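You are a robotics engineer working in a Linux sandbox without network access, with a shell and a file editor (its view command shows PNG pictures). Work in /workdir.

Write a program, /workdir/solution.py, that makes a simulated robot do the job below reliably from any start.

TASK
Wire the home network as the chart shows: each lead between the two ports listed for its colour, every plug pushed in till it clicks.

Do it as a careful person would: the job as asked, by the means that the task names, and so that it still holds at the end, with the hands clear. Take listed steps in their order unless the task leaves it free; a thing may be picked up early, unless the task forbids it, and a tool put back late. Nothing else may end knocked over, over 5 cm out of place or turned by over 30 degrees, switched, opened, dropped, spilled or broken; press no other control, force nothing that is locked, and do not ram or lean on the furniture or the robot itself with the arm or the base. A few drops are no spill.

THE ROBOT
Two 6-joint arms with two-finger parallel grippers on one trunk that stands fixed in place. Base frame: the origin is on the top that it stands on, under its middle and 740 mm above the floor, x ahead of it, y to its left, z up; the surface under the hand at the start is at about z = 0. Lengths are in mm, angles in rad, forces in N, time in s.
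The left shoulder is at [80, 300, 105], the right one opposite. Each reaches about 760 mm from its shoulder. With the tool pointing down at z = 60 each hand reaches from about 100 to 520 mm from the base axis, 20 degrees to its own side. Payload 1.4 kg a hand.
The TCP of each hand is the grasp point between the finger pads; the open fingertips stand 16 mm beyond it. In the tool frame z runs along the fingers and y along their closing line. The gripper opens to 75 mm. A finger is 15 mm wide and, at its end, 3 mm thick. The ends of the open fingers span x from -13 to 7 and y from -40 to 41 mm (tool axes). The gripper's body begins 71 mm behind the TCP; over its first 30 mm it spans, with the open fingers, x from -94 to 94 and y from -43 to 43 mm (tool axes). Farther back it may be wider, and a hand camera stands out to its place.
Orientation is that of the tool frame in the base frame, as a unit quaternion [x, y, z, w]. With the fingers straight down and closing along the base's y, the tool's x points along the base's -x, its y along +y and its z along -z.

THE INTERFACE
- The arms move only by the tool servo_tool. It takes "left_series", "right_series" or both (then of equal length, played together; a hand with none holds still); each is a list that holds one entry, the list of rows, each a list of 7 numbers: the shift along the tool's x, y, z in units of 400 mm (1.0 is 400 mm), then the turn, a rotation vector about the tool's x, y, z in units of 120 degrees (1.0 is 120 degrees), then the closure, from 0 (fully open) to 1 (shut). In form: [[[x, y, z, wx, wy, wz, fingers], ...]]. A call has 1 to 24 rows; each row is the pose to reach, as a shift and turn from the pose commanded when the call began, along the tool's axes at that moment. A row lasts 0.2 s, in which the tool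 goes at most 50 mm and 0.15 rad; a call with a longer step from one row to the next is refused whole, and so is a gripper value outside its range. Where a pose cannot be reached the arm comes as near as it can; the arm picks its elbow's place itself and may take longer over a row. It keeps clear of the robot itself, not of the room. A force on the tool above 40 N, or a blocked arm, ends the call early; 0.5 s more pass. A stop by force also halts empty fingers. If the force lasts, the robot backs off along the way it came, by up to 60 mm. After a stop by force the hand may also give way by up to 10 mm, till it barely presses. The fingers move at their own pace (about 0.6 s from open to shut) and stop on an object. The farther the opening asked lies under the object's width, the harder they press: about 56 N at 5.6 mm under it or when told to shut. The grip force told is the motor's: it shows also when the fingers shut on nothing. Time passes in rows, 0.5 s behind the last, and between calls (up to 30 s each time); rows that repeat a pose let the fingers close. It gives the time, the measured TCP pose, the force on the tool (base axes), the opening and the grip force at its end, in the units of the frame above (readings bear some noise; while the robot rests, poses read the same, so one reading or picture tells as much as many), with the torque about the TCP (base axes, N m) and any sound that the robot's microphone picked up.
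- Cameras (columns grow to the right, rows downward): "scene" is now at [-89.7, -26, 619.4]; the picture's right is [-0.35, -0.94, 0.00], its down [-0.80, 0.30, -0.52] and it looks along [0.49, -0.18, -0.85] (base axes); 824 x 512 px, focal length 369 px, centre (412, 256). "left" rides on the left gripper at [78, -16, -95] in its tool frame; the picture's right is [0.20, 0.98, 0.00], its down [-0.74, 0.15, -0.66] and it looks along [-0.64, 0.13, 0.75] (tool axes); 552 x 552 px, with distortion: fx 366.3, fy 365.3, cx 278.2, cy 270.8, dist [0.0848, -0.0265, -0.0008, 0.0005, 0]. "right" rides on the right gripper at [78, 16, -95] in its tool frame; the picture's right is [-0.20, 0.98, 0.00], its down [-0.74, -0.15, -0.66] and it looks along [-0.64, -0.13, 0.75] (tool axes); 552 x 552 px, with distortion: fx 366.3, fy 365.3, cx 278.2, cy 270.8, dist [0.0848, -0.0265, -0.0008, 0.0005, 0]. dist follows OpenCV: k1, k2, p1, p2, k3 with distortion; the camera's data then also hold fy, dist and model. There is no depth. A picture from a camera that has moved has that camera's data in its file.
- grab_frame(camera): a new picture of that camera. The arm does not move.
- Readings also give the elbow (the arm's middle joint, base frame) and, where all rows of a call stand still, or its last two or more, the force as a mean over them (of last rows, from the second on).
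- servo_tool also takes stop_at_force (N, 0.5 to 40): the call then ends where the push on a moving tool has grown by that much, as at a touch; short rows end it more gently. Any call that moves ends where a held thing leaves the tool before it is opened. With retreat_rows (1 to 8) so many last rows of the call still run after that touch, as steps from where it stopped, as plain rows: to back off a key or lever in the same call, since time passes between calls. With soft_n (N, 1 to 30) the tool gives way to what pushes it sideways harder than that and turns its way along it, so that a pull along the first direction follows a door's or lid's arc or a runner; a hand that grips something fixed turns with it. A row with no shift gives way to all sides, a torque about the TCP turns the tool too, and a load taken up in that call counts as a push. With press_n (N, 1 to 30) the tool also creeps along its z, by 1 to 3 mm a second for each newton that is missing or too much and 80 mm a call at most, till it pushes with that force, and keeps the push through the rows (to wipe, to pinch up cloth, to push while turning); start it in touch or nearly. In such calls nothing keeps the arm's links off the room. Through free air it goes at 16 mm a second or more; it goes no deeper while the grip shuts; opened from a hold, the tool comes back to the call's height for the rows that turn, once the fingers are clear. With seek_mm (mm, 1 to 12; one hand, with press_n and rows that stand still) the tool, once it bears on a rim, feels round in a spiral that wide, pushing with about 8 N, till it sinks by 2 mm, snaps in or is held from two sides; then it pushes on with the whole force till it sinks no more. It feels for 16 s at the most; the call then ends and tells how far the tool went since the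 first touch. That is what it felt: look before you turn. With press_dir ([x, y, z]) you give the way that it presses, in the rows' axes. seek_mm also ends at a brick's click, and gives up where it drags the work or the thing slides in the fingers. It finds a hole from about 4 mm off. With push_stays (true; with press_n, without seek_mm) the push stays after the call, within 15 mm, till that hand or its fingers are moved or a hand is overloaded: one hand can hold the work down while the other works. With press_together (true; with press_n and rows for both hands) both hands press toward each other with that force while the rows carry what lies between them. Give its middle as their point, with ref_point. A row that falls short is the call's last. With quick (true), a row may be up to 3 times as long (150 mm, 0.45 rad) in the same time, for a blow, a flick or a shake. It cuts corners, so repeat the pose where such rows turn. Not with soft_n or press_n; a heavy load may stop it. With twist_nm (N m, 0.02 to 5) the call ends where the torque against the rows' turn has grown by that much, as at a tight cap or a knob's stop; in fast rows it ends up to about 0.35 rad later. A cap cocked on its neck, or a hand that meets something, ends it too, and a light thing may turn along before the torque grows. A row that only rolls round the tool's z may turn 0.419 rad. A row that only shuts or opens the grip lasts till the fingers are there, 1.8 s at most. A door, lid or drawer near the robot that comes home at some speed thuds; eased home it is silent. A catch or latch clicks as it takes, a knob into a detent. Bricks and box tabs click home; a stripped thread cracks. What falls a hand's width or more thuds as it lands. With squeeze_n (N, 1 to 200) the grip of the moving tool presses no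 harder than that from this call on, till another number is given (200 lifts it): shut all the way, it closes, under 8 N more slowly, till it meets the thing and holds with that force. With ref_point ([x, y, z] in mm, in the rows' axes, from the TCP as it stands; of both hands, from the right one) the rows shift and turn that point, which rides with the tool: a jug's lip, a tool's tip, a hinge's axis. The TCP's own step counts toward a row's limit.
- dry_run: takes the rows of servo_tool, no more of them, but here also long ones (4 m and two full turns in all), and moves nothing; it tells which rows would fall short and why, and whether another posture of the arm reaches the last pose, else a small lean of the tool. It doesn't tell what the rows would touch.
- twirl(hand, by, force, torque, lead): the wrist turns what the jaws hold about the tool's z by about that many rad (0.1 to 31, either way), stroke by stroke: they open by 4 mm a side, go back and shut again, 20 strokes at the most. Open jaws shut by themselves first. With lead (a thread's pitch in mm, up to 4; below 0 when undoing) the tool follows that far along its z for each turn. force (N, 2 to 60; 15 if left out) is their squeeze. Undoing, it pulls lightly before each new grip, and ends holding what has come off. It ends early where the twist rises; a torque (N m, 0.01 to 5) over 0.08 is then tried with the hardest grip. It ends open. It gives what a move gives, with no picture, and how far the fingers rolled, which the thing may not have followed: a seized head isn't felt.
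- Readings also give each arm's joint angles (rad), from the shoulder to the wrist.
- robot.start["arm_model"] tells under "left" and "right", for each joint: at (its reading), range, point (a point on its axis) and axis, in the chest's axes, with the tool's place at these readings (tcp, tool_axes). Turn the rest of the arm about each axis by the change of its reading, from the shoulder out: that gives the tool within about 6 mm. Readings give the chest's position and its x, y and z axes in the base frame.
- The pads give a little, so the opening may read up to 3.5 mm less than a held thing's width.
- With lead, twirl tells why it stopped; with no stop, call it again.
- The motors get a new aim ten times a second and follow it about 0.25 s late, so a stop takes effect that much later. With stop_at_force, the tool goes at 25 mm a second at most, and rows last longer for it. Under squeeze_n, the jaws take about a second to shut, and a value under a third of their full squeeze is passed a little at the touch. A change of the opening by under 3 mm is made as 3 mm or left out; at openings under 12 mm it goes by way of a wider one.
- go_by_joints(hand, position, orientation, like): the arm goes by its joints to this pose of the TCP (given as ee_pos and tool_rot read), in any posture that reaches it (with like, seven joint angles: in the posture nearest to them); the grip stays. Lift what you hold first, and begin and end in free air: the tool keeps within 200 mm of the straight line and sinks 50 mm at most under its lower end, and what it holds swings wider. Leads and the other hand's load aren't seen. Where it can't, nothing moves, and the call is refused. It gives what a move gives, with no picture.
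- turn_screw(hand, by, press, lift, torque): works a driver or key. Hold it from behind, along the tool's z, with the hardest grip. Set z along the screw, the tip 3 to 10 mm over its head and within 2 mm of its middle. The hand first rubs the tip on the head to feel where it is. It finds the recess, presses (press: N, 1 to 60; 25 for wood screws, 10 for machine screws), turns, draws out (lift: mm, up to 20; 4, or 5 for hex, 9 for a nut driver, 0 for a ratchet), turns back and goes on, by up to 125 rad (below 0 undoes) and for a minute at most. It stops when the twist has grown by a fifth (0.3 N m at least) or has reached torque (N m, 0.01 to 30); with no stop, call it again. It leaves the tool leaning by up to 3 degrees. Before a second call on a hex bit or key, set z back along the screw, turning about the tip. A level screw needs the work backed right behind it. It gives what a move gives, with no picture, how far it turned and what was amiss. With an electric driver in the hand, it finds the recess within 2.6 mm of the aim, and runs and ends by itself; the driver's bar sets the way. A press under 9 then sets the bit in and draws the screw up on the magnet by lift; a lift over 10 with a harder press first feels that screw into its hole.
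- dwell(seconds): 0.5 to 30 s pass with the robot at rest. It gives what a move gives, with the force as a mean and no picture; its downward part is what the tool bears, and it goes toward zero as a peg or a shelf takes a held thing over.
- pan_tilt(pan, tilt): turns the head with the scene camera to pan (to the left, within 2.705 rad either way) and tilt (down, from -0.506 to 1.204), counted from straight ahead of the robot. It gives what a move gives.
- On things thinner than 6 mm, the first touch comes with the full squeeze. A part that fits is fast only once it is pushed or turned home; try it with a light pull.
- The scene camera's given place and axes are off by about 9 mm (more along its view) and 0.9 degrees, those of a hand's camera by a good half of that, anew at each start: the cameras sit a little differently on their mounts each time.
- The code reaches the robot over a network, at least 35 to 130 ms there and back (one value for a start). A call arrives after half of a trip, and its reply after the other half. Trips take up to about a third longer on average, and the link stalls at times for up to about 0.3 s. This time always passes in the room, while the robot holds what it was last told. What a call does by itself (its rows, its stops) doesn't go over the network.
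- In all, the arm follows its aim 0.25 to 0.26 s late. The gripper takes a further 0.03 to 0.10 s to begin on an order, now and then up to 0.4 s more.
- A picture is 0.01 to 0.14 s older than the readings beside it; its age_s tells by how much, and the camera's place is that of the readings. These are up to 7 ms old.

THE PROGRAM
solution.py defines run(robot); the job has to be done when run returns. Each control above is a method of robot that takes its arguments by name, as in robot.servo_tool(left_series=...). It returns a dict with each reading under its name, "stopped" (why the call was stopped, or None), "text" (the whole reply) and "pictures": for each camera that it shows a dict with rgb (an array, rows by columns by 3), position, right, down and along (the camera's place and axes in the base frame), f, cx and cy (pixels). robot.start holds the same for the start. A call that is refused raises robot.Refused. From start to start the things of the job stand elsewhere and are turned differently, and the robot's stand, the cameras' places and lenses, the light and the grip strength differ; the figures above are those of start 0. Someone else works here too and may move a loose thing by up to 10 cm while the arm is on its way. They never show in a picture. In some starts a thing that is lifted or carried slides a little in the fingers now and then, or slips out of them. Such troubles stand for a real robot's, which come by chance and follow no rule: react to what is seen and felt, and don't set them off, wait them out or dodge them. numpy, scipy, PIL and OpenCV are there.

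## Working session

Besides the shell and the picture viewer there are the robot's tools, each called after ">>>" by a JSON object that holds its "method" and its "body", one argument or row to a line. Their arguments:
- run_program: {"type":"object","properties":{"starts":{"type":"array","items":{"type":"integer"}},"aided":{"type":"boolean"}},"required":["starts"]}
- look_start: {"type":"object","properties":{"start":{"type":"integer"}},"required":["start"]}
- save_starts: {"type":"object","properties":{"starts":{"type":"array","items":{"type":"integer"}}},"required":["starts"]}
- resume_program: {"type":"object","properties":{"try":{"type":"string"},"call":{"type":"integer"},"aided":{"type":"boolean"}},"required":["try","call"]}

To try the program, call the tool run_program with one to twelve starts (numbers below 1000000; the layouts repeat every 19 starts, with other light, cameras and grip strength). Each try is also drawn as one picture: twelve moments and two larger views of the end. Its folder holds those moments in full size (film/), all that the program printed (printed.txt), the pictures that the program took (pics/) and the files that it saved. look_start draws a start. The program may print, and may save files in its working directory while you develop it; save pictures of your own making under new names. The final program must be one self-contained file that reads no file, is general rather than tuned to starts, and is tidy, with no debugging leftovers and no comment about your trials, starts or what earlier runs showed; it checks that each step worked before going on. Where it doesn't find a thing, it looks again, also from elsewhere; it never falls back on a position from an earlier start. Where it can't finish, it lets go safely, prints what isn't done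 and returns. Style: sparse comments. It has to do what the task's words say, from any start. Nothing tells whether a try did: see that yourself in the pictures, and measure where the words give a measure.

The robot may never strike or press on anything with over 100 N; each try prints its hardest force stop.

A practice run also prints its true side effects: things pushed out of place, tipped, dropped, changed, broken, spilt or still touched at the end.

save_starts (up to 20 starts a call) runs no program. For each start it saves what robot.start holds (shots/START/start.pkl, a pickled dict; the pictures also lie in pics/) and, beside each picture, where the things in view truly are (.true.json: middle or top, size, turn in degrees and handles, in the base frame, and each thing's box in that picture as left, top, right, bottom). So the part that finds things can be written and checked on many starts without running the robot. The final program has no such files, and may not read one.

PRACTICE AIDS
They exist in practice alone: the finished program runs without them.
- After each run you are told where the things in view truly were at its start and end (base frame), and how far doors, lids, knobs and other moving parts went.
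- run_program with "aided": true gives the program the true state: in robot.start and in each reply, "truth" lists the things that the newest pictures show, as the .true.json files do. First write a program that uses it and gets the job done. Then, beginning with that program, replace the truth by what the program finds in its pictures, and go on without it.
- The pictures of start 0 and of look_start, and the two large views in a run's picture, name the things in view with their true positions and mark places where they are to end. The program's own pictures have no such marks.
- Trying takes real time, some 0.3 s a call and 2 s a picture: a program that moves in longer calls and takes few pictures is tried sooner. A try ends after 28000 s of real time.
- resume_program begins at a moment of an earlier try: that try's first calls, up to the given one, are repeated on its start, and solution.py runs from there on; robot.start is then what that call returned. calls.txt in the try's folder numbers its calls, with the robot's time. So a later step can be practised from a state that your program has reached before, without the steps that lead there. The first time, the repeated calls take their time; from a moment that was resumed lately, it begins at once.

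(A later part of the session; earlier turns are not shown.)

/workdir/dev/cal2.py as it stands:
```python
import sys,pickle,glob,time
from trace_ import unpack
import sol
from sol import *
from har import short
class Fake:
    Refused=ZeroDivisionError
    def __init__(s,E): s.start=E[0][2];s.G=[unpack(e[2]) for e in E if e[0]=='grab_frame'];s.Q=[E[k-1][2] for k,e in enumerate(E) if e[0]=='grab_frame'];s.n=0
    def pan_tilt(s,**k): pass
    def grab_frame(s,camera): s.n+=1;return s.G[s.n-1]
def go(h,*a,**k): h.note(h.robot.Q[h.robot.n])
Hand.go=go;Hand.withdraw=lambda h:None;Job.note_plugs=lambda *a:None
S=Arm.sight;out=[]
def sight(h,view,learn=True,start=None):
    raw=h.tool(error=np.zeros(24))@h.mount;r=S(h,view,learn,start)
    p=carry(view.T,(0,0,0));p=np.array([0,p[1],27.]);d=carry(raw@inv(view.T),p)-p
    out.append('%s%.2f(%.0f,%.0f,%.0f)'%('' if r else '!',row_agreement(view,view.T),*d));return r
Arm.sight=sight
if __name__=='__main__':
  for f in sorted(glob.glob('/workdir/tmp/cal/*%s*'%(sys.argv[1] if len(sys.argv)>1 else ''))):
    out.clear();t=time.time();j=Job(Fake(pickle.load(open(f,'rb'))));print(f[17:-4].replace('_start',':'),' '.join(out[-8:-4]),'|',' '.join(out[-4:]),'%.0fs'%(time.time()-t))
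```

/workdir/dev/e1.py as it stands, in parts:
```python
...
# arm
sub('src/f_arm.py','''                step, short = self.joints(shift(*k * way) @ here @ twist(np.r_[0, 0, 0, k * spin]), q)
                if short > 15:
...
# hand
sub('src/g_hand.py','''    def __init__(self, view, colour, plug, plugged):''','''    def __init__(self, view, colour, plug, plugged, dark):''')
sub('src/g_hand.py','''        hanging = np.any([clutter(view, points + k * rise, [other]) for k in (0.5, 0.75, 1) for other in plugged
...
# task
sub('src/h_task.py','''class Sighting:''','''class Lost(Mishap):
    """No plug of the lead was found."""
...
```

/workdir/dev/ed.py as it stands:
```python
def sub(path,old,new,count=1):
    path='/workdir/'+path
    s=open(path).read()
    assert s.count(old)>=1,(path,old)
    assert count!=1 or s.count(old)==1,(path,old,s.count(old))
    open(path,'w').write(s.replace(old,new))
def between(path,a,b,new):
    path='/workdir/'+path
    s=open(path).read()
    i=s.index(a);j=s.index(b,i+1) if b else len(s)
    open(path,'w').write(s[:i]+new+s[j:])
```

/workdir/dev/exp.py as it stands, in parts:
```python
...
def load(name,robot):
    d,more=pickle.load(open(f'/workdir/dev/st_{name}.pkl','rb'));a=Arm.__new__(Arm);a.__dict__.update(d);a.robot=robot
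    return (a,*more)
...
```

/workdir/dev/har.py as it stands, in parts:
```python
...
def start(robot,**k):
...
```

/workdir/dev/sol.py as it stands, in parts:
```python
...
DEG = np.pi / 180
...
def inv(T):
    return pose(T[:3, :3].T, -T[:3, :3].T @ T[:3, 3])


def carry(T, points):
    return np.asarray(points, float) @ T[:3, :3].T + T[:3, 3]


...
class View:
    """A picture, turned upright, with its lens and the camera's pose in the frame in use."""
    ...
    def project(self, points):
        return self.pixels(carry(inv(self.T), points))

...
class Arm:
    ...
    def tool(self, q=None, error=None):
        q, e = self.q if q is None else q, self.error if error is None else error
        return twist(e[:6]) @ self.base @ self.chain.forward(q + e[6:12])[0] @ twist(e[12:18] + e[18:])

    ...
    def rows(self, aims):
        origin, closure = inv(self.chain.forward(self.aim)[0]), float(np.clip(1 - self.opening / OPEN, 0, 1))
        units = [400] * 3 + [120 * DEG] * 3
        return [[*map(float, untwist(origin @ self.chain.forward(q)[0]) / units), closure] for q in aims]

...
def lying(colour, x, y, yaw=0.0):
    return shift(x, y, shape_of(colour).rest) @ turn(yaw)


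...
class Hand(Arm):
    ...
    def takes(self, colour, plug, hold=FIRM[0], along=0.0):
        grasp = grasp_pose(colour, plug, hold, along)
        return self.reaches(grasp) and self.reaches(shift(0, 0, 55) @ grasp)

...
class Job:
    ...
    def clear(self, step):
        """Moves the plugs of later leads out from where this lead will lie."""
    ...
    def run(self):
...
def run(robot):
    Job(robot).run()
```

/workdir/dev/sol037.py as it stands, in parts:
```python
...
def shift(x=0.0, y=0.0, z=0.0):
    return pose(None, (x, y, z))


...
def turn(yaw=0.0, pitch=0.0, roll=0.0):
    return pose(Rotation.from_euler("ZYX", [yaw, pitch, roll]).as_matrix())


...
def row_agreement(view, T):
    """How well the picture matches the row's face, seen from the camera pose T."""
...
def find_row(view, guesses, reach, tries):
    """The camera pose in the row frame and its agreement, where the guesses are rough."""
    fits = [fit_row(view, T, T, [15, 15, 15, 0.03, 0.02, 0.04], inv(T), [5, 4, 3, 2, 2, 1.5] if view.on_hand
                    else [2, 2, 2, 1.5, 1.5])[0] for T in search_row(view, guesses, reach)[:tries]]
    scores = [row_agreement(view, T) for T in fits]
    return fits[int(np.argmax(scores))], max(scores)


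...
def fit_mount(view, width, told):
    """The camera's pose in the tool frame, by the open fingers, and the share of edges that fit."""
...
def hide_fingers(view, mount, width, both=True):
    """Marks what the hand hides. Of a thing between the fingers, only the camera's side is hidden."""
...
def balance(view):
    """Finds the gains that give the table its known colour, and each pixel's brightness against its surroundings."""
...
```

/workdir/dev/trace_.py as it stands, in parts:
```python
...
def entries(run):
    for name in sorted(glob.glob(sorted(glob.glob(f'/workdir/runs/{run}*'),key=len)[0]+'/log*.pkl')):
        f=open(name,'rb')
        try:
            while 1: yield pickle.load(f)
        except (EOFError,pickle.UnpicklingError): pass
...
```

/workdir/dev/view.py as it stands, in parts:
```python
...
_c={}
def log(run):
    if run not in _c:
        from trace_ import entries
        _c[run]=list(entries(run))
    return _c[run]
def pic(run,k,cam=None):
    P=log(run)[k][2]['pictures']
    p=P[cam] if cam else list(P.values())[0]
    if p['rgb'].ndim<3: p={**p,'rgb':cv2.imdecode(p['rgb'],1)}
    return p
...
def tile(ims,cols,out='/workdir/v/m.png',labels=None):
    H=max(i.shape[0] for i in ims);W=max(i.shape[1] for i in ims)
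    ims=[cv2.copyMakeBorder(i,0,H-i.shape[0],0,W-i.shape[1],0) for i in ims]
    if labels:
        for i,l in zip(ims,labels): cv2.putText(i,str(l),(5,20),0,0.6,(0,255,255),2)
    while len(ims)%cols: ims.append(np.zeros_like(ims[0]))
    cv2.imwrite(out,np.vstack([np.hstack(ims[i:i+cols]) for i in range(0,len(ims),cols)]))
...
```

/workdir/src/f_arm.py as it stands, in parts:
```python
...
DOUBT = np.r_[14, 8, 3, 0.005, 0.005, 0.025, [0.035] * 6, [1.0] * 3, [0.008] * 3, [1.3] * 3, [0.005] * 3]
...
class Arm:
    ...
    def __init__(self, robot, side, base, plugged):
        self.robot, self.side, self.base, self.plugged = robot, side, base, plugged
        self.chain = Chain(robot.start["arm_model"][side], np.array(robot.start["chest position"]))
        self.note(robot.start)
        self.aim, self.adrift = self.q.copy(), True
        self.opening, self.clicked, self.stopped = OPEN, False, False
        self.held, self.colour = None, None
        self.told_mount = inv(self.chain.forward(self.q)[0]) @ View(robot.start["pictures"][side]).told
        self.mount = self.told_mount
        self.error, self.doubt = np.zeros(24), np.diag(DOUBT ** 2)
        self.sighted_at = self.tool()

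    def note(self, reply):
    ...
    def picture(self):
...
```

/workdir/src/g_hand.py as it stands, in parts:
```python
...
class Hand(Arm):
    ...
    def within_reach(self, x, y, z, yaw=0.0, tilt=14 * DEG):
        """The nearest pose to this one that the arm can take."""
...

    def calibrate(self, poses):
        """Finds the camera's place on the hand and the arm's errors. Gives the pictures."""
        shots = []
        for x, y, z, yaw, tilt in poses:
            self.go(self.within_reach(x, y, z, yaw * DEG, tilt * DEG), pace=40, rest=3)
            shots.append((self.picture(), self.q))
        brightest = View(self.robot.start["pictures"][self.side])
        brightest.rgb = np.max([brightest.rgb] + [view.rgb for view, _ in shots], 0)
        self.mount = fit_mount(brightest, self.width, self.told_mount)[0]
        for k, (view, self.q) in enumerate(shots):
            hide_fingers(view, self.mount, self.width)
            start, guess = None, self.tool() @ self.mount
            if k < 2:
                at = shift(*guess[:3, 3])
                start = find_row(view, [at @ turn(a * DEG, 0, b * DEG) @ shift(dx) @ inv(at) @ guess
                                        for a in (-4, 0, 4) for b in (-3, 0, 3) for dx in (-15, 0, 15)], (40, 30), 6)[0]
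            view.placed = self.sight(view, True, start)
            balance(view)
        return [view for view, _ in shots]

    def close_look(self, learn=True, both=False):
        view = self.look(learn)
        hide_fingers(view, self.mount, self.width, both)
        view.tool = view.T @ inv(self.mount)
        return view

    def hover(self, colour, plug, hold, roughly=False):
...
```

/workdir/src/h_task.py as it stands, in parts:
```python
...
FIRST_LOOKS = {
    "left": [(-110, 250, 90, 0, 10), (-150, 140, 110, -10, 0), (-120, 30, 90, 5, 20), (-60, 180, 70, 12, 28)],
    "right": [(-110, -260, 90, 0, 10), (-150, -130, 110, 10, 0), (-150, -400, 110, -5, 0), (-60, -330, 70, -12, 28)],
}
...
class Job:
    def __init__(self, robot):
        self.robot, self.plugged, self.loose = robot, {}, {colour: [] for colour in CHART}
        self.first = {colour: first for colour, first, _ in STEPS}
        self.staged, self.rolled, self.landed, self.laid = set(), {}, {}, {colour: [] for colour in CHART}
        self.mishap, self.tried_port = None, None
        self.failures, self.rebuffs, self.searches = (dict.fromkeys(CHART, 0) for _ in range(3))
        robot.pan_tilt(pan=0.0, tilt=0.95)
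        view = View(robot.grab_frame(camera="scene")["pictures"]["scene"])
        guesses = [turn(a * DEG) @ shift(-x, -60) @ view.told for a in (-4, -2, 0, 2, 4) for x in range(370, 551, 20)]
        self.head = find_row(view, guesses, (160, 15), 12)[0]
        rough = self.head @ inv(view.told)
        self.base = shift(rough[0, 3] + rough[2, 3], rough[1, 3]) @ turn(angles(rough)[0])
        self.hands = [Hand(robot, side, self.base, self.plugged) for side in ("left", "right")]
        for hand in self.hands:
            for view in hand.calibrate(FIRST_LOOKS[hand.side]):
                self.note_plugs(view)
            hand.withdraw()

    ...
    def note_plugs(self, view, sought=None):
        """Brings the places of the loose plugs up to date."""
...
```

View /workdir/v/m.png

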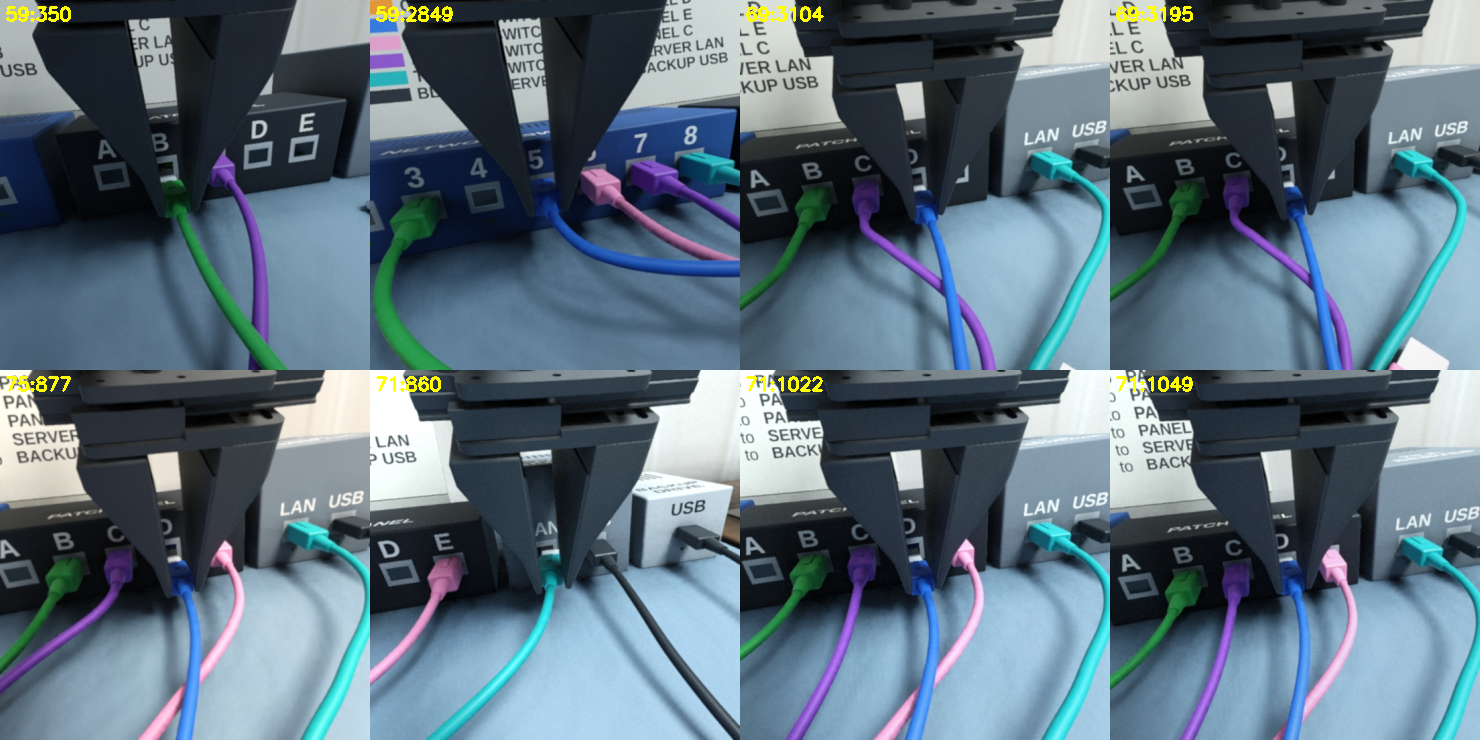

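```bash
cd /workdir/dev; cat > rm2.py <<'E'
import pickle
from trace_ import unpack
from sol import *
E=pickle.load(open('/workdir/tmp/cal/037_start62.pkl','rb'))
class F: start=E[0][2]
print(str(F.start['truth'])[:100]);print([t for t in F.start['truth'] if 'green' in str(t)][:3])
h=Hand(F,'left',np.eye(4),{})
print('     '+''.join('%4d'%y for y in range(300,-421,-40)))
for x in range(520,99,-40):
    print('%4d '%x+''.join(' '+''.join(c if h.takes('red',lying('red',x,y,a*DEG)) else '.' for c,a in zip('l0r',(45,0,-45))) for y in range(300,-421,-40)))
print(h.chain.limits.T,h.chain.points,h.chain.axes,h.chain.at,h.chain.tool[:3,3])
E
python3 rm2.py
```

```text
[{'name': 'red patch lead', 'centre': [254.0, 249.0, 3.0], 'corners': [[190.0, 249.0, 2.0], [320.0, 
[{'name': 'green patch lead', 'centre': [223.0, -99.0, 3.0], 'corners': [[150.0, -123.0, 2.0], [164.0, -149.0, 2.0], [310.0, -73.0, 6.0], [291.0, -38.0, 6.0]], 'top_z': 6.0}, {'name': 'green plug', 'centre': [310.0, -27.0, 6.0], 'size': [14.0, 12.0, 49.0], 'yaw': -61.0, 'tilt': 90, 'foot_top_z': [0.0, 12.0]}, {'name': 'green plug', 'centre': [330.0, -62.0, 6.0], 'size': [14.0, 12.0, 49.0], 'yaw': -61.0, 'tilt': 90, 'foot_top_z': [0.0, 12.0]}]
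      300 260 220 180 140 100  60  20 -20 -60-100-140-180-220-260-300-340-380-420
 520  l0r l0r l0r l0r l0r l0r .0r .0r .0r .0r ..r ... ... ... ... ... ... ... ...
 480  l0r l0r l0r l0r l0r l0r l0r .0r .0r .0r .0r ..r ... ... ... ... ... ... ...
 440  l0r l0r l0r l0r l0r l0r l0r l0r .0r .0r .0r ..r ..r ... ... ... ... ... ...
 400  l0r l0r l0r l0r l0r l0r l0r l0r .0r .0r .0r .0r ..r ... ... ... ... ... ...
 360  l0r l0r l0r l0r l0r l0r l0r l0r .0r .0r .0r .0r ..r ..r ... ... ... ... ...
 320  l0r l0r l0r l0r l0r l0r l0r l0r .0r .0r .0r .0r ..r ..r ... ... ... ... ...
 280  l.r l.r l0r l0. l0r l0r l0r l0r .0r .0r .0r .0r .0r ..r ..r ... ... ... ...
 240  l.r l.. l.. l0. l0. l0r .0r .0r .0r .0r .0r .0r .0r ..r ..r ... ... ... ...
 200  ... ... ... l.. .0. .0. ..r ..r ..r .0r .0r .0r .0r ..r ..r ... ... ... ...
 160  ... ... ... ... .0. .0. ..r ..r ..r ... .0. .0. ..r ..r ..r ... ... ... ...
 120  ... ... ... ... ... .0. ..r ... ... ... .0. .0. ..r ..r ..r ... ... ... ...
[[-2.58 -1.54  0.03 -1.54  0.03 -2.06]
 [ 3.02  2.06  3.05  1.54  3.11  2.06]] [[ 60.1 299.9  64.1]
 [ 80.1 299.7 105. ]
 [191.9 298.5 344.2]
 [443.8 295.8 357.9]
 [481.9 295.4 283.2]
 [441.8 295.5 248.6]] [[ 0.    0.   -1.  ]
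 [ 0.01  1.    0.  ]
 [ 0.01  1.    0.  ]
 [ 0.01  1.    0.  ]
 [ 1.   -0.01 -0.02]
 [ 0.02  0.01  1.  ]] [0.01 0.44 1.32 1.4  1.56 0.01] [395.4 294.  118.4]
```

```bash
cd /workdir/dev; cat > sc.py <<'E'
# python3 sc.py cols RUN[:from[:to[:step]]]... : the table from the scene camera at each overview (env Y="left right")
from view import *
import view
from sol import View
cols=int(sys.argv[1]);ims=[];lab=[]
Y=list(map(float,os.environ.get('Y','400 -540').split()));s=1380/cols/(Y[0]-Y[1])
x,y=np.meshgrid(np.arange(40,-350,-1/s),np.arange(Y[0],Y[1],-1/s),indexing='ij')
for a in sys.argv[2:]:
    run,*r=a.split(':');run=run if '_' in run else os.environ.get('R','037')+'_start'+run;L=log(run);r=list(map(int,r))+[0,99999,1][len(r):]
    head=next(e[2]['T'] for e in L if e[0]=='note' and e[1]=='scene')
    for k in [k for k in range(r[0],min(r[1],len(L))) if L[k][0]=='grab_frame' and L[k][1]['camera']=='scene'][::r[2]]:
        v=View(pic(run,k));v.T=head;uv=v.project(np.dstack([x,y,0*x+4])).astype(np.float32)
        ims.append(np.clip(cv2.remap(v.rgb,uv,None,cv2.INTER_CUBIC),0,255)[...,::-1].astype(np.uint8));lab.append(f'{run[9:]}:{k}')
    view._c.clear()
tile(ims,cols,labels=lab)
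E
Y="280 -320" python3 sc.py 5 71:100:1110 74:450:1200 72:150:545
```

```text
(no output)
```

View /workdir/v/m.png

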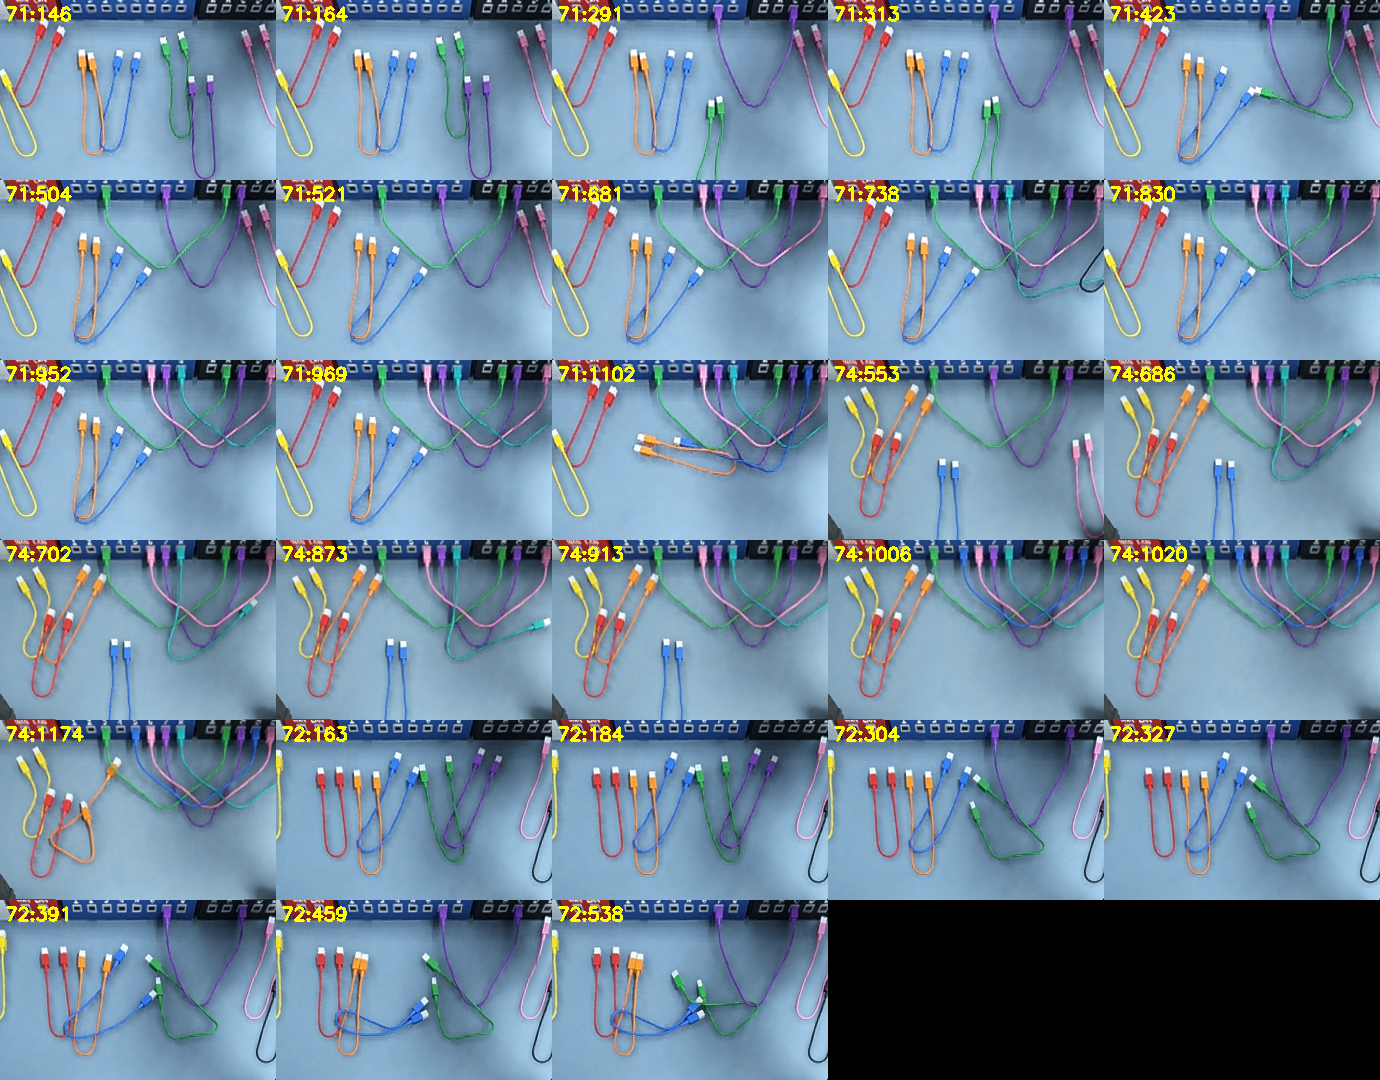

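```bash
cd /workdir/dev; cat > tz.py <<'E'
import sys,glob,re
from trace_ import entries
from sol import *
for d in sorted(glob.glob('/workdir/runs/037_*')):
    run=d.split('/')[-1]
    if '73' in run: continue
    sh=[int(l.split()[0]) for l in open(d+'/trace.txt') if ' shut ' in l]
    notes=[];tr=None;rows=[]
    for k,e in enumerate(entries(run)):
        if e[0]=='note' and e[1]!='scene': last=e[2]
        if k in sh:
            a,b=carry(last['tool'],(5,0,16)),carry(last['T']@inv(last['mount']),(5,0,16))
            if a[2]<12: rows.append((a[0],last['side'][0],a[2],b[2]))
    print(run[9:],' '.join('%s%.0f:%.0f/%.0f'%(s,-x,a,b) for x,s,a,b in sorted(rows)[::2][:16]))
E
python3 tz.py; grep -h -A1 "plug_in [LR]" ../runs/037_start62/trace.txt | grep -o "held.*" | tr '\n' ' '; echo; for s in 59 61 62 66 68 69 71 74 75; do echo -n "$s: "; awk '/plug_in [LR]/{p=1} /offset/&&p{p=0; sub(/.*\[/,""); printf "%.0f ", $1}' ../runs/037_start$s/trace.txt; echo; done
```

```text
58 l302:-2/-2 r235:3/3 l203:-1/-1 r165:2/2 l157:-2/-3 r153:3/3 l151:2/3 r150:3/3 l146:-1/1 l141:-0/0 l137:4/4 r136:5/6 l134:1/1 r128:3/3 l125:1/2 l120:2/2
59 r234:-2/-2 r224:-3/-3 l219:2/2 r218:0/0 r197:-2/-2 r192:4/4 r189:-2/-2 r175:-2/-2 r156:-0/-0 r147:-2/-2 r130:6/7 r123:-1/-1 r117:-1/-1 r115:1/1 r109:0/1 r106:-1/-1
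61 r217:2/1 r186:1/1 r178:1/1 l162:-0/-1 l146:-0/0 r139:0/0 r127:1/1 r126:0/1 l124:-0/-0 l114:2/2 r91:-0/1 l79:-0/0 l66:-1/-0 l60:-0/0 r50:0/1
62 r220:1/1 r186:0/1 l155:4/4 r151:0/1 l148:-1/-1 r143:0/1 r105:0/1 r101:2/3 l98:0/0 r89:0/1 r68:-0/1 r63:0/1
66 r238:0/1 r206:10/9 r186:0/0 r183:0/0 r181:7/8 r155:1/1 r142:0/0 r137:0/0 r119:-0/1 r115:-0/1 l82:1/1 l73:1/1 l67:1/1 l42:0/1
68 r291:-2/-1 r282:-2/-1 r279:-1/-1 r261:3/3 r225:-2/-2 r208:-1/-1 l200:2/2 l184:2/2 r175:-2/-1 l170:6/6 l167:1/2 r149:-2/-1 r145:-0/-0 r134:6/5 l107:1/1 l104:1/1
69 r233:-0/-0 r212:-0/-0 r194:0/1 r180:-1/-1 r179:2/2 l167:7/8 r153:-2/-2 r153:-1/-1 r148:2/2 l144:1/1 l136:4/4 r134:4/4 l131:11/12 l123:0/0 l109:2/3 l101:1/0
71 r278:-2/-2 r252:-1/-1 r250:-2/-2 r235:4/4 r216:4/4 r215:-1/-1 r208:-3/-3 l205:-1/-1 r199:5/5 r192:-3/-2 r187:-3/-3 r183:5/5 l178:3/3 r172:-2/-2 l172:-2/-1 r170:-2/-2
72 l296:5/5 r261:-2/-1 r233:-3/-3 r199:-3/-3 r199:-2/-2 r197:-1/-1 r193:-2/-2 r178:-2/-1 r168:4/4 l149:2/3 r141:11/11 r125:0/1 l106:1/1 l80:1/1 r69:-1/0 r47:-0/1
74 r260:1/1 r242:1/1 r238:1/1 l219:2/3 r218:1/1 l216:2/2 r212:0/1 r207:3/3 r179:1/1 r175:1/1 r165:1/1 l160:1/2 r151:9/10 r151:1/1 l131:1/2 l118:1/2
75 r223:0/0 r211:-2/-2 r194:-2/-2 r192:6/6 r185:-2/-2 r180:6/6 r176:-2/-2 l161:3/3 r154:-1/-1 r150:-1/-1 r144:-1/-0 r143:-1/-1 r129:-1/-1 r127:2/2 r123:4/5 l117:-3/-2
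held <33.4 0.5 6.6 | 1 -2 0> held <33.8 0.5 6.5 | 0 -2 0> held <34.2 0.8 6.5 | 1 -2 0> held <31.7 0.6 6.0 | 0 -1 0> held <35.5 0.3 6.8 | 0 -2 0> held <32.3 0.4 6.4 | -1 -0 0> held <33.0 0.4 6.4 | -0 -1 0> held <30.5 0.6 4.3 | 1 -0 0> held <27.0 0.8 3.9 | 1 1 0> held <31.2 0.4 6.1 | -0 -1 -0> held <32.5 0.5 6.3 | 0 -1 -0> held <32.1 0.6 6.1 | 0 -1 0> held <27.4 1.1 5.8 | -0 -0 -0> held <27.1 0.6 6.3 | 1 -2 -0> held <36.5 -0.2 6.9 | 1 -3 0> held <35.8 -0.6 6.6 | 0 -2 0> held <36.7 -0.4 6.9 | 0 -2 0> held <35.9 -0.4 6.6 | 1 -1 -0> 
59: -1 -1 -13 -1 -2 -4 -3 -1 -4 -4 -1 -2 
61: 1 -1 -1 -3 0 -4 -5 -2 -2 2 -4 -2 -0 -3 -3 2 -2 -2 
62: -1 -1 -2 -0 -1 -3 -1 -5 -2 -3 -2 -0 -9 -1 -3 -3 -2 -3 
66: 0 1 -2 0 -0 0 -0 -2 -2 -2 -2 0 -1 1 1 -0 -0 -3 
68: -2 -1 -2 1 -1 0 -1 3 -4 -4 -0 0 0 -1 -1 0 1 -0 
69: -3 -0 -4 -1 -4 -1 -8 -9 -7 -12 -12 -11 
71: -2 -3 -6 -4 -4 -1 -3 -5 -5 -7 -2 -12 -12 -2 
74: -1 -2 -1 -0 -1 -1 -0 -1 -7 -1 -1 -1 4 2 
75: -2 -2 -2 -12 -1 -3 -3 -5 -6 -8 -12 -8 -7 -2 
```

```bash
cd /workdir; cp -r src dev/src_old8; cd dev; cat ed.py build.sh; python3 - <<'E'
from ed import *
between('src/g_hand.py','    def calibrate(self, poses):','    def close_look(','''    def calibrate(self, poses):
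        """Finds the camera's place on the hand and the arm's errors. Gives the pictures and how well they match the row."""
        shots = []
        for x, y, z, yaw, tilt in poses:
            self.go(self.within_reach(x, y, z, yaw * DEG, tilt * DEG), pace=40, rest=4)
            shots.append((self.picture(), self.q))
        brightest = View(self.robot.start["pictures"][self.side])
        brightest.rgb = np.max([brightest.rgb] + [view.rgb for view, _ in shots], 0)
        self.mount = fit_mount(brightest, self.width, self.told_mount)[0]
        finds = []
        for view, q in shots:
            hide_fingers(view, self.mount, self.width)
            guess = self.tool(q) @ self.mount
            at = shift(*guess[:3, 3])
            finds.append(find_row(view, [at @ turn(a * DEG, 0, b * DEG) @ shift(dx) @ inv(at) @ guess
                                         for a in (-4, 0, 4) for b in (-3, 0, 3) for dx in range(-30, 31, 12)], (55, 30), 8))
        # The ports repeat, so the picture that matches best goes first and the others must agree with it.
        order = np.argsort([-agreement for _, agreement in finds])
        for k in order:
            view, self.q = shots[k]
            near = k == order[0] or abs((finds[k][0] - self.tool() @ self.mount)[1, 3]) < 22
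            view.placed = self.sight(view, True, finds[k][0] if near else None)
        self.q = shots[-1][1]
        return [view for view, _ in shots], np.mean([row_agreement(view, view.T) for view, _ in shots])

''')
sub('src/h_task.py','''            for view in hand.calibrate(FIRST_LOOKS[hand.side]):
                self.note_plugs(view)
''','''            for back, up in (0, 0), (-25, 25), (20, 10):
                hand.forget()
                views, agreement = hand.calibrate(np.add(FIRST_LOOKS[hand.side], (back, 0, up, 0, 0)))
                if agreement > 0.64:
                    break
            for view in views:
                self.note_plugs(view)
''')
sub('src/f_arm.py','''        self.error, self.doubt = np.zeros(24), np.diag(DOUBT ** 2)
        self.sighted_at = self.tool()
''','''        self.forget()

    def forget(self):
        self.error, self.doubt = np.zeros(24), np.diag(DOUBT ** 2)
        self.sighted_at = self.tool()
''')
E
sh build.sh; python3 cal2.py | cut -c1-170
```

```text
def sub(path,old,new,count=1):
    path='/workdir/'+path
    s=open(path).read()
    assert s.count(old)>=1,(path,old)
    assert count!=1 or s.count(old)==1,(path,old,s.count(old))
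    open(path,'w').write(s.replace(old,new))
def between(path,a,b,new):
    path='/workdir/'+path
    s=open(path).read()
    i=s.index(a);j=s.index(b,i+1) if b else len(s)
    open(path,'w').write(s[:i]+new+s[j:])
cd /workdir; cat src/*.py > dev/sol.py
032:13 0.75(-10,-12,1) 0.74(-12,-17,-0) 0.74(-13,-17,3) 0.72(-11,-14,2) | 0.84(-18,-7,2) 0.78(-18,-8,3) 0.74(-17,-5,3) 0.67(-19,-3,-1) 20s
032:14 0.79(12,-16,8) 0.72(8,-18,9) 0.72(2,-26,6) 0.69(7,-24,3) | 0.84(-7,-12,-5) 0.79(-2,-12,-3) 0.75(-1,-14,-3) 0.69(1,-16,-3) 25s
032:32 0.75(9,-3,0) 0.73(8,-7,-1) 0.71(10,-5,2) 0.71(10,-8,2) | 0.82(15,1,2) 0.79(12,2,5) 0.73(11,4,3) 0.69(7,7,-0) 19s
033:13 0.75(-14,-12,1) 0.74(-16,-17,3) 0.74(-16,-17,-0) 0.73(-14,-14,2) | 0.84(-22,-8,2) 0.78(-22,-8,3) 0.75(-21,-6,2) 0.67(-23,-2,-1) 18s
033:22 0.78(-8,-21,6) 0.76(-14,-32,8) 0.75(-11,-30,4) 0.74(-11,-22,8) | 0.85(-21,-15,-5) 0.79(-17,-18,-2) 0.78(-15,-19,-2) 0.69(-14,-18,-1) 19s
033:3 0.75(-2,-2,7) 0.72(-3,-1,9) 0.70(-2,-7,5) 0.67(-3,-10,9) | 0.83(-5,6,-6) 0.80(-2,4,-3) 0.74(-1,4,-2) 0.66(-1,4,-1) 27s
035:0 0.78(-4,-13,-0) 0.77(-3,-15,-2) 0.77(-3,-17,-2) 0.75(-5,-9,-2) | 0.82(-8,-0,1) 0.79(-6,-5,3) 0.73(-4,1,3) 0.66(-4,6,2) 23s
037:58 0.75(2,-3,9) 0.74(-3,-18,14) 0.73(1,-8,13) 0.73(-1,-11,8) | 0.82(-5,4,-2) 0.80(-5,2,-2) 0.76(-5,2,-2) 0.71(-7,1,-3) 21s
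037:59 0.75(11,1,-1) 0.74(9,1,-3) 0.74(12,1,-1) 0.74(11,1,-1) | 0.82(10,3,-8) 0.82(7,10,-7) 0.74(9,3,-5) 0.67(12,2,-5) 24s
037:61 0.78(1,-0,7) 0.75(-8,8,-1) 0.74(-2,1,2) 0.73(-5,9,-0) | 0.79(3,6,3) 0.74(3,13,6) 0.68(-2,16,6) 0.80(2,12,6) 21s
037:62 0.77(7,-7,-14) 0.72(11,1,-15) 0.70(8,-0,-14) 0.69(16,9,-15) | 0.84(24,-17,3) 0.77(21,-6,5) 0.73(14,-7,3) 0.66(20,-35,10) 26s
037:66 0.75(-18,0,-5) 0.73(-17,6,-5) 0.69(-18,2,-5) 0.68(-15,6,-5) | 0.80(-16,8,-0) 0.74(-10,11,5) 0.66(-8,21,7) 0.81(-13,6,3) 28s
037:68 0.74(11,7,3) 0.73(10,5,4) 0.71(10,3,2) 0.70(11,1,5) | 0.82(12,5,0) 0.81(12,10,3) 0.74(12,7,2) 0.66(8,8,0) 22s
037:69 0.77(17,4,-4) 0.72(16,7,-3) 0.71(18,4,-3) 0.69(14,7,-5) | 0.83(8,-7,-5) 0.80(14,0,-1) 0.73(13,-6,0) 0.62(13,-9,2) 18s
037:71 0.76(1,-5,7) 0.72(-3,-4,8) 0.71(-8,-11,7) 0.70(-3,-10,3) | 0.81(-14,5,-5) 0.81(-10,4,-3) 0.73(-10,2,-3) 0.66(-8,-0,-3) 19s
037:72 0.80(6,-4,12) 0.79(6,6,9) 0.77(7,1,13) 0.77(4,4,6) | 0.81(6,22,-5) 0.72(6,16,-4) 0.67(4,17,-3) 0.81(6,11,-5) 21s
037:73 0.78(-21,-21,-2) 0.74(-21,-26,2) 0.73(-26,-21,-1) 0.73(-24,-25,2) | 0.84(-40,-20,-12) 0.80(-33,-28,-14) 0.75(-34,-32,-11) 0.70(-30,-37,-9) 23s
037:74 0.77(17,-19,4) 0.72(15,-19,5) 0.71(13,-25,0) 0.70(12,-25,2) | 0.83(13,-4,-5) 0.79(13,-10,-5) 0.74(14,-8,-4) 0.67(14,-7,-4) 20s
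037:75 0.77(10,5,6) 0.70(12,-1,7) 0.66(9,-5,8) 0.65(9,2,4) | 0.82(2,4,-9) 0.81(5,-0,-9) 0.70(4,-2,-6) 0.58(5,-4,-4) 20s
```

```bash
cd /workdir/dev; python3 - <<'E'
from ed import *
between('src/g_hand.py','        finds = []\n','    def close_look(','''        for k, (view, self.q) in enumerate(shots):
            hide_fingers(view, self.mount, self.width)
            guess, far = self.tool() @ self.mount, 12 if k else 60
            at = shift(*guess[:3, 3])
            guesses = [at @ turn(a * DEG, 0, b * DEG) @ shift(dx) @ inv(at) @ guess
                       for a in (-4, 0, 4) for b in (-3, 0, 3) for dx in range(-far, far + 1, 12)]
            view.placed = self.sight(view, True, find_row(view, guesses, (far + 12, 30), 8)[0])
            balance(view)
        return [view for view, _ in shots], np.mean([row_agreement(view, view.T) for view, _ in shots])

''')
sub('src/h_task.py','[(-110, 250, 90, 0, 10), (-150, 140, 110, -10, 0), (-120, 30, 90, 5, 20), (-60, 180, 70, 12, 28)]','[(-110, 250, 90, 0, 10), (-60, 180, 70, 12, 28), (-150, 140, 110, -10, 0), (-120, 30, 90, 5, 20)]')
sub('src/h_task.py','[(-110, -260, 90, 0, 10), (-150, -130, 110, 10, 0), (-150, -400, 110, -5, 0), (-60, -330, 70, -12, 28)]','[(-150, -400, 110, -5, 0), (-70, -330, 70, -12, 28), (-110, -260, 90, 0, 10), (-150, -130, 110, 10, 0)]')
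sub('src/h_task.py','(-60, 180, 70, 12, 28)','(-70, 180, 70, 12, 28)')
sub('dev/cal2.py',"for k,e in enumerate(E) if e[0]=='grab_frame'];s.n=0","for k,e in enumerate(E) if e[0]=='grab_frame'];s.n=0;o=[0,1,4,2,3,7,8,5,6];s.G=[s.G[i] for i in o];s.Q=[s.Q[i] for i in o]")
E
sh build.sh; python3 cal2.py | sed -E 's/\(-?[0-9]+,(-?[0-9]+),-?[0-9]+\)/:\1/g'
```

```text
032:13 0.75:-12 0.72:-14 0.74:-17 0.74:-17 | !0.52:-0 0.78:-8 0.74:-5 0.67:-3 19s
032:14 0.79:-16 0.72:-18 0.69:-24 0.72:-26 | 0.84:-12 0.79:-12 0.75:-14 0.69:-16 21s
032:32 0.75:-3 0.71:-5 0.73:-7 0.71:-8 | !0.57:0 0.79:2 0.73:4 0.69:7 17s
033:13 0.75:-12 0.73:-14 0.74:-17 0.74:-17 | 0.84:-8 0.78:-8 0.75:-6 0.67:-2 17s
033:22 0.78:-21 0.74:-22 0.75:-30 0.76:-32 | 0.85:-15 0.79:-18 0.78:-19 0.69:-18 17s
033:3 0.75:-2 0.72:-1 0.70:-7 0.67:-10 | 0.83:6 0.80:4 0.74:4 0.66:4 18s
035:0 0.77:-15 0.75:-9 0.77:-17 0.78:-13 | 0.82:-0 0.79:-5 0.73:1 0.66:6 17s
037:58 0.75:-3 0.73:-8 0.73:-11 0.74:-18 | !0.48:0 0.80:2 0.76:2 0.71:1 21s
037:59 0.75:1 0.74:1 0.74:1 0.74:1 | !0.50:0 0.82:3 0.74:3 0.67:2 17sTraceback (most recent call last):
  File "/workdir/dev/cal2.py", line 21, in <module>
    out.clear();t=time.time();j=Job(Fake(pickle.load(open(f,'rb'))));print(f[17:-4].replace('_start',':'),' '.join(out[-8:-4]),'|',' '.join(out[-4:]),'%.0fs'%(time.time()-t))
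                                ~~~^^^^^^^^^^^^^^^^^^^^^^^^^^^^^^^^^
  File "/workdir/dev/sol.py", line 1500, in __init__
    views, agreement = hand.calibrate(np.add(FIRST_LOOKS[hand.side], (back, 0, up, 0, 0)))
                       ~~~~~~~~~~~~~~^^^^^^^^^^^^^^^^^^^^^^^^^^^^^^^^^^^^^^^^^^^^^^^^^^^^^
  File "/workdir/dev/sol.py", line 1172, in calibrate
    self.go(self.within_reach(x, y, z, yaw * DEG, tilt * DEG), pace=40, rest=4)
    ~~~~~~~^^^^^^^^^^^^^^^^^^^^^^^^^^^^^^^^^^^^^^^^^^^^^^^^^^^^^^^^^^^^^^^^^^^^
  File "/workdir/dev/cal2.py", line 11, in go
    def go(h,*a,**k): h.note(h.robot.Q[h.robot.n])
                             ~~~~~~~~~^^^^^^^^^^^
IndexError: list index out of range
```

```bash
cd /workdir/dev; python3 - <<'E'
from ed import *
between('src/g_hand.py','        for k, (view, self.q) in enumerate(shots):\n','    def close_look(','''        for view, _ in shots:
            hide_fingers(view, self.mount, self.width)
        # The ports repeat, so the picture that matches best goes first, and the others are sought close to that.
        finds = [find_row_near(view, self.tool(q) @ self.mount, 42) for view, q in shots]
        order = np.argsort([-agreement for _, agreement in finds])
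        for k in order:
            view, self.q = shots[k]
            found = max(finds[k], find_row_near(view, self.tool() @ self.mount, 12), key=lambda find: find[1])
            view.placed = self.sight(view, True, found[0])
            balance(view)
        self.q = shots[-1][1]
        return [view for view, _ in shots], np.mean([row_agreement(view, view.T) for view, _ in shots])

''')
open('/workdir/src/b_edges.py','a').write('''

def find_row_near(view, guess, far):
    at = shift(*guess[:3, 3])
    guesses = [at @ turn(a * DEG, 0, b * DEG) @ shift(dx) @ inv(at) @ guess
               for a in (-4, 0, 4) for b in (-3, 0, 3) for dx in range(-far, far + 1, 12)]
    return find_row(view, guesses, (far + 18, 30), 8)
''')
E
sh build.sh; python3 cal2.py | sed -E 's/\(-?[0-9]+,(-?[0-9]+),-?[0-9]+\)/:\1/g'
```

```text
Still running in the background as job /tmp/bash_jobs.1000/d4a43e5a98dd (pid 3316).
```

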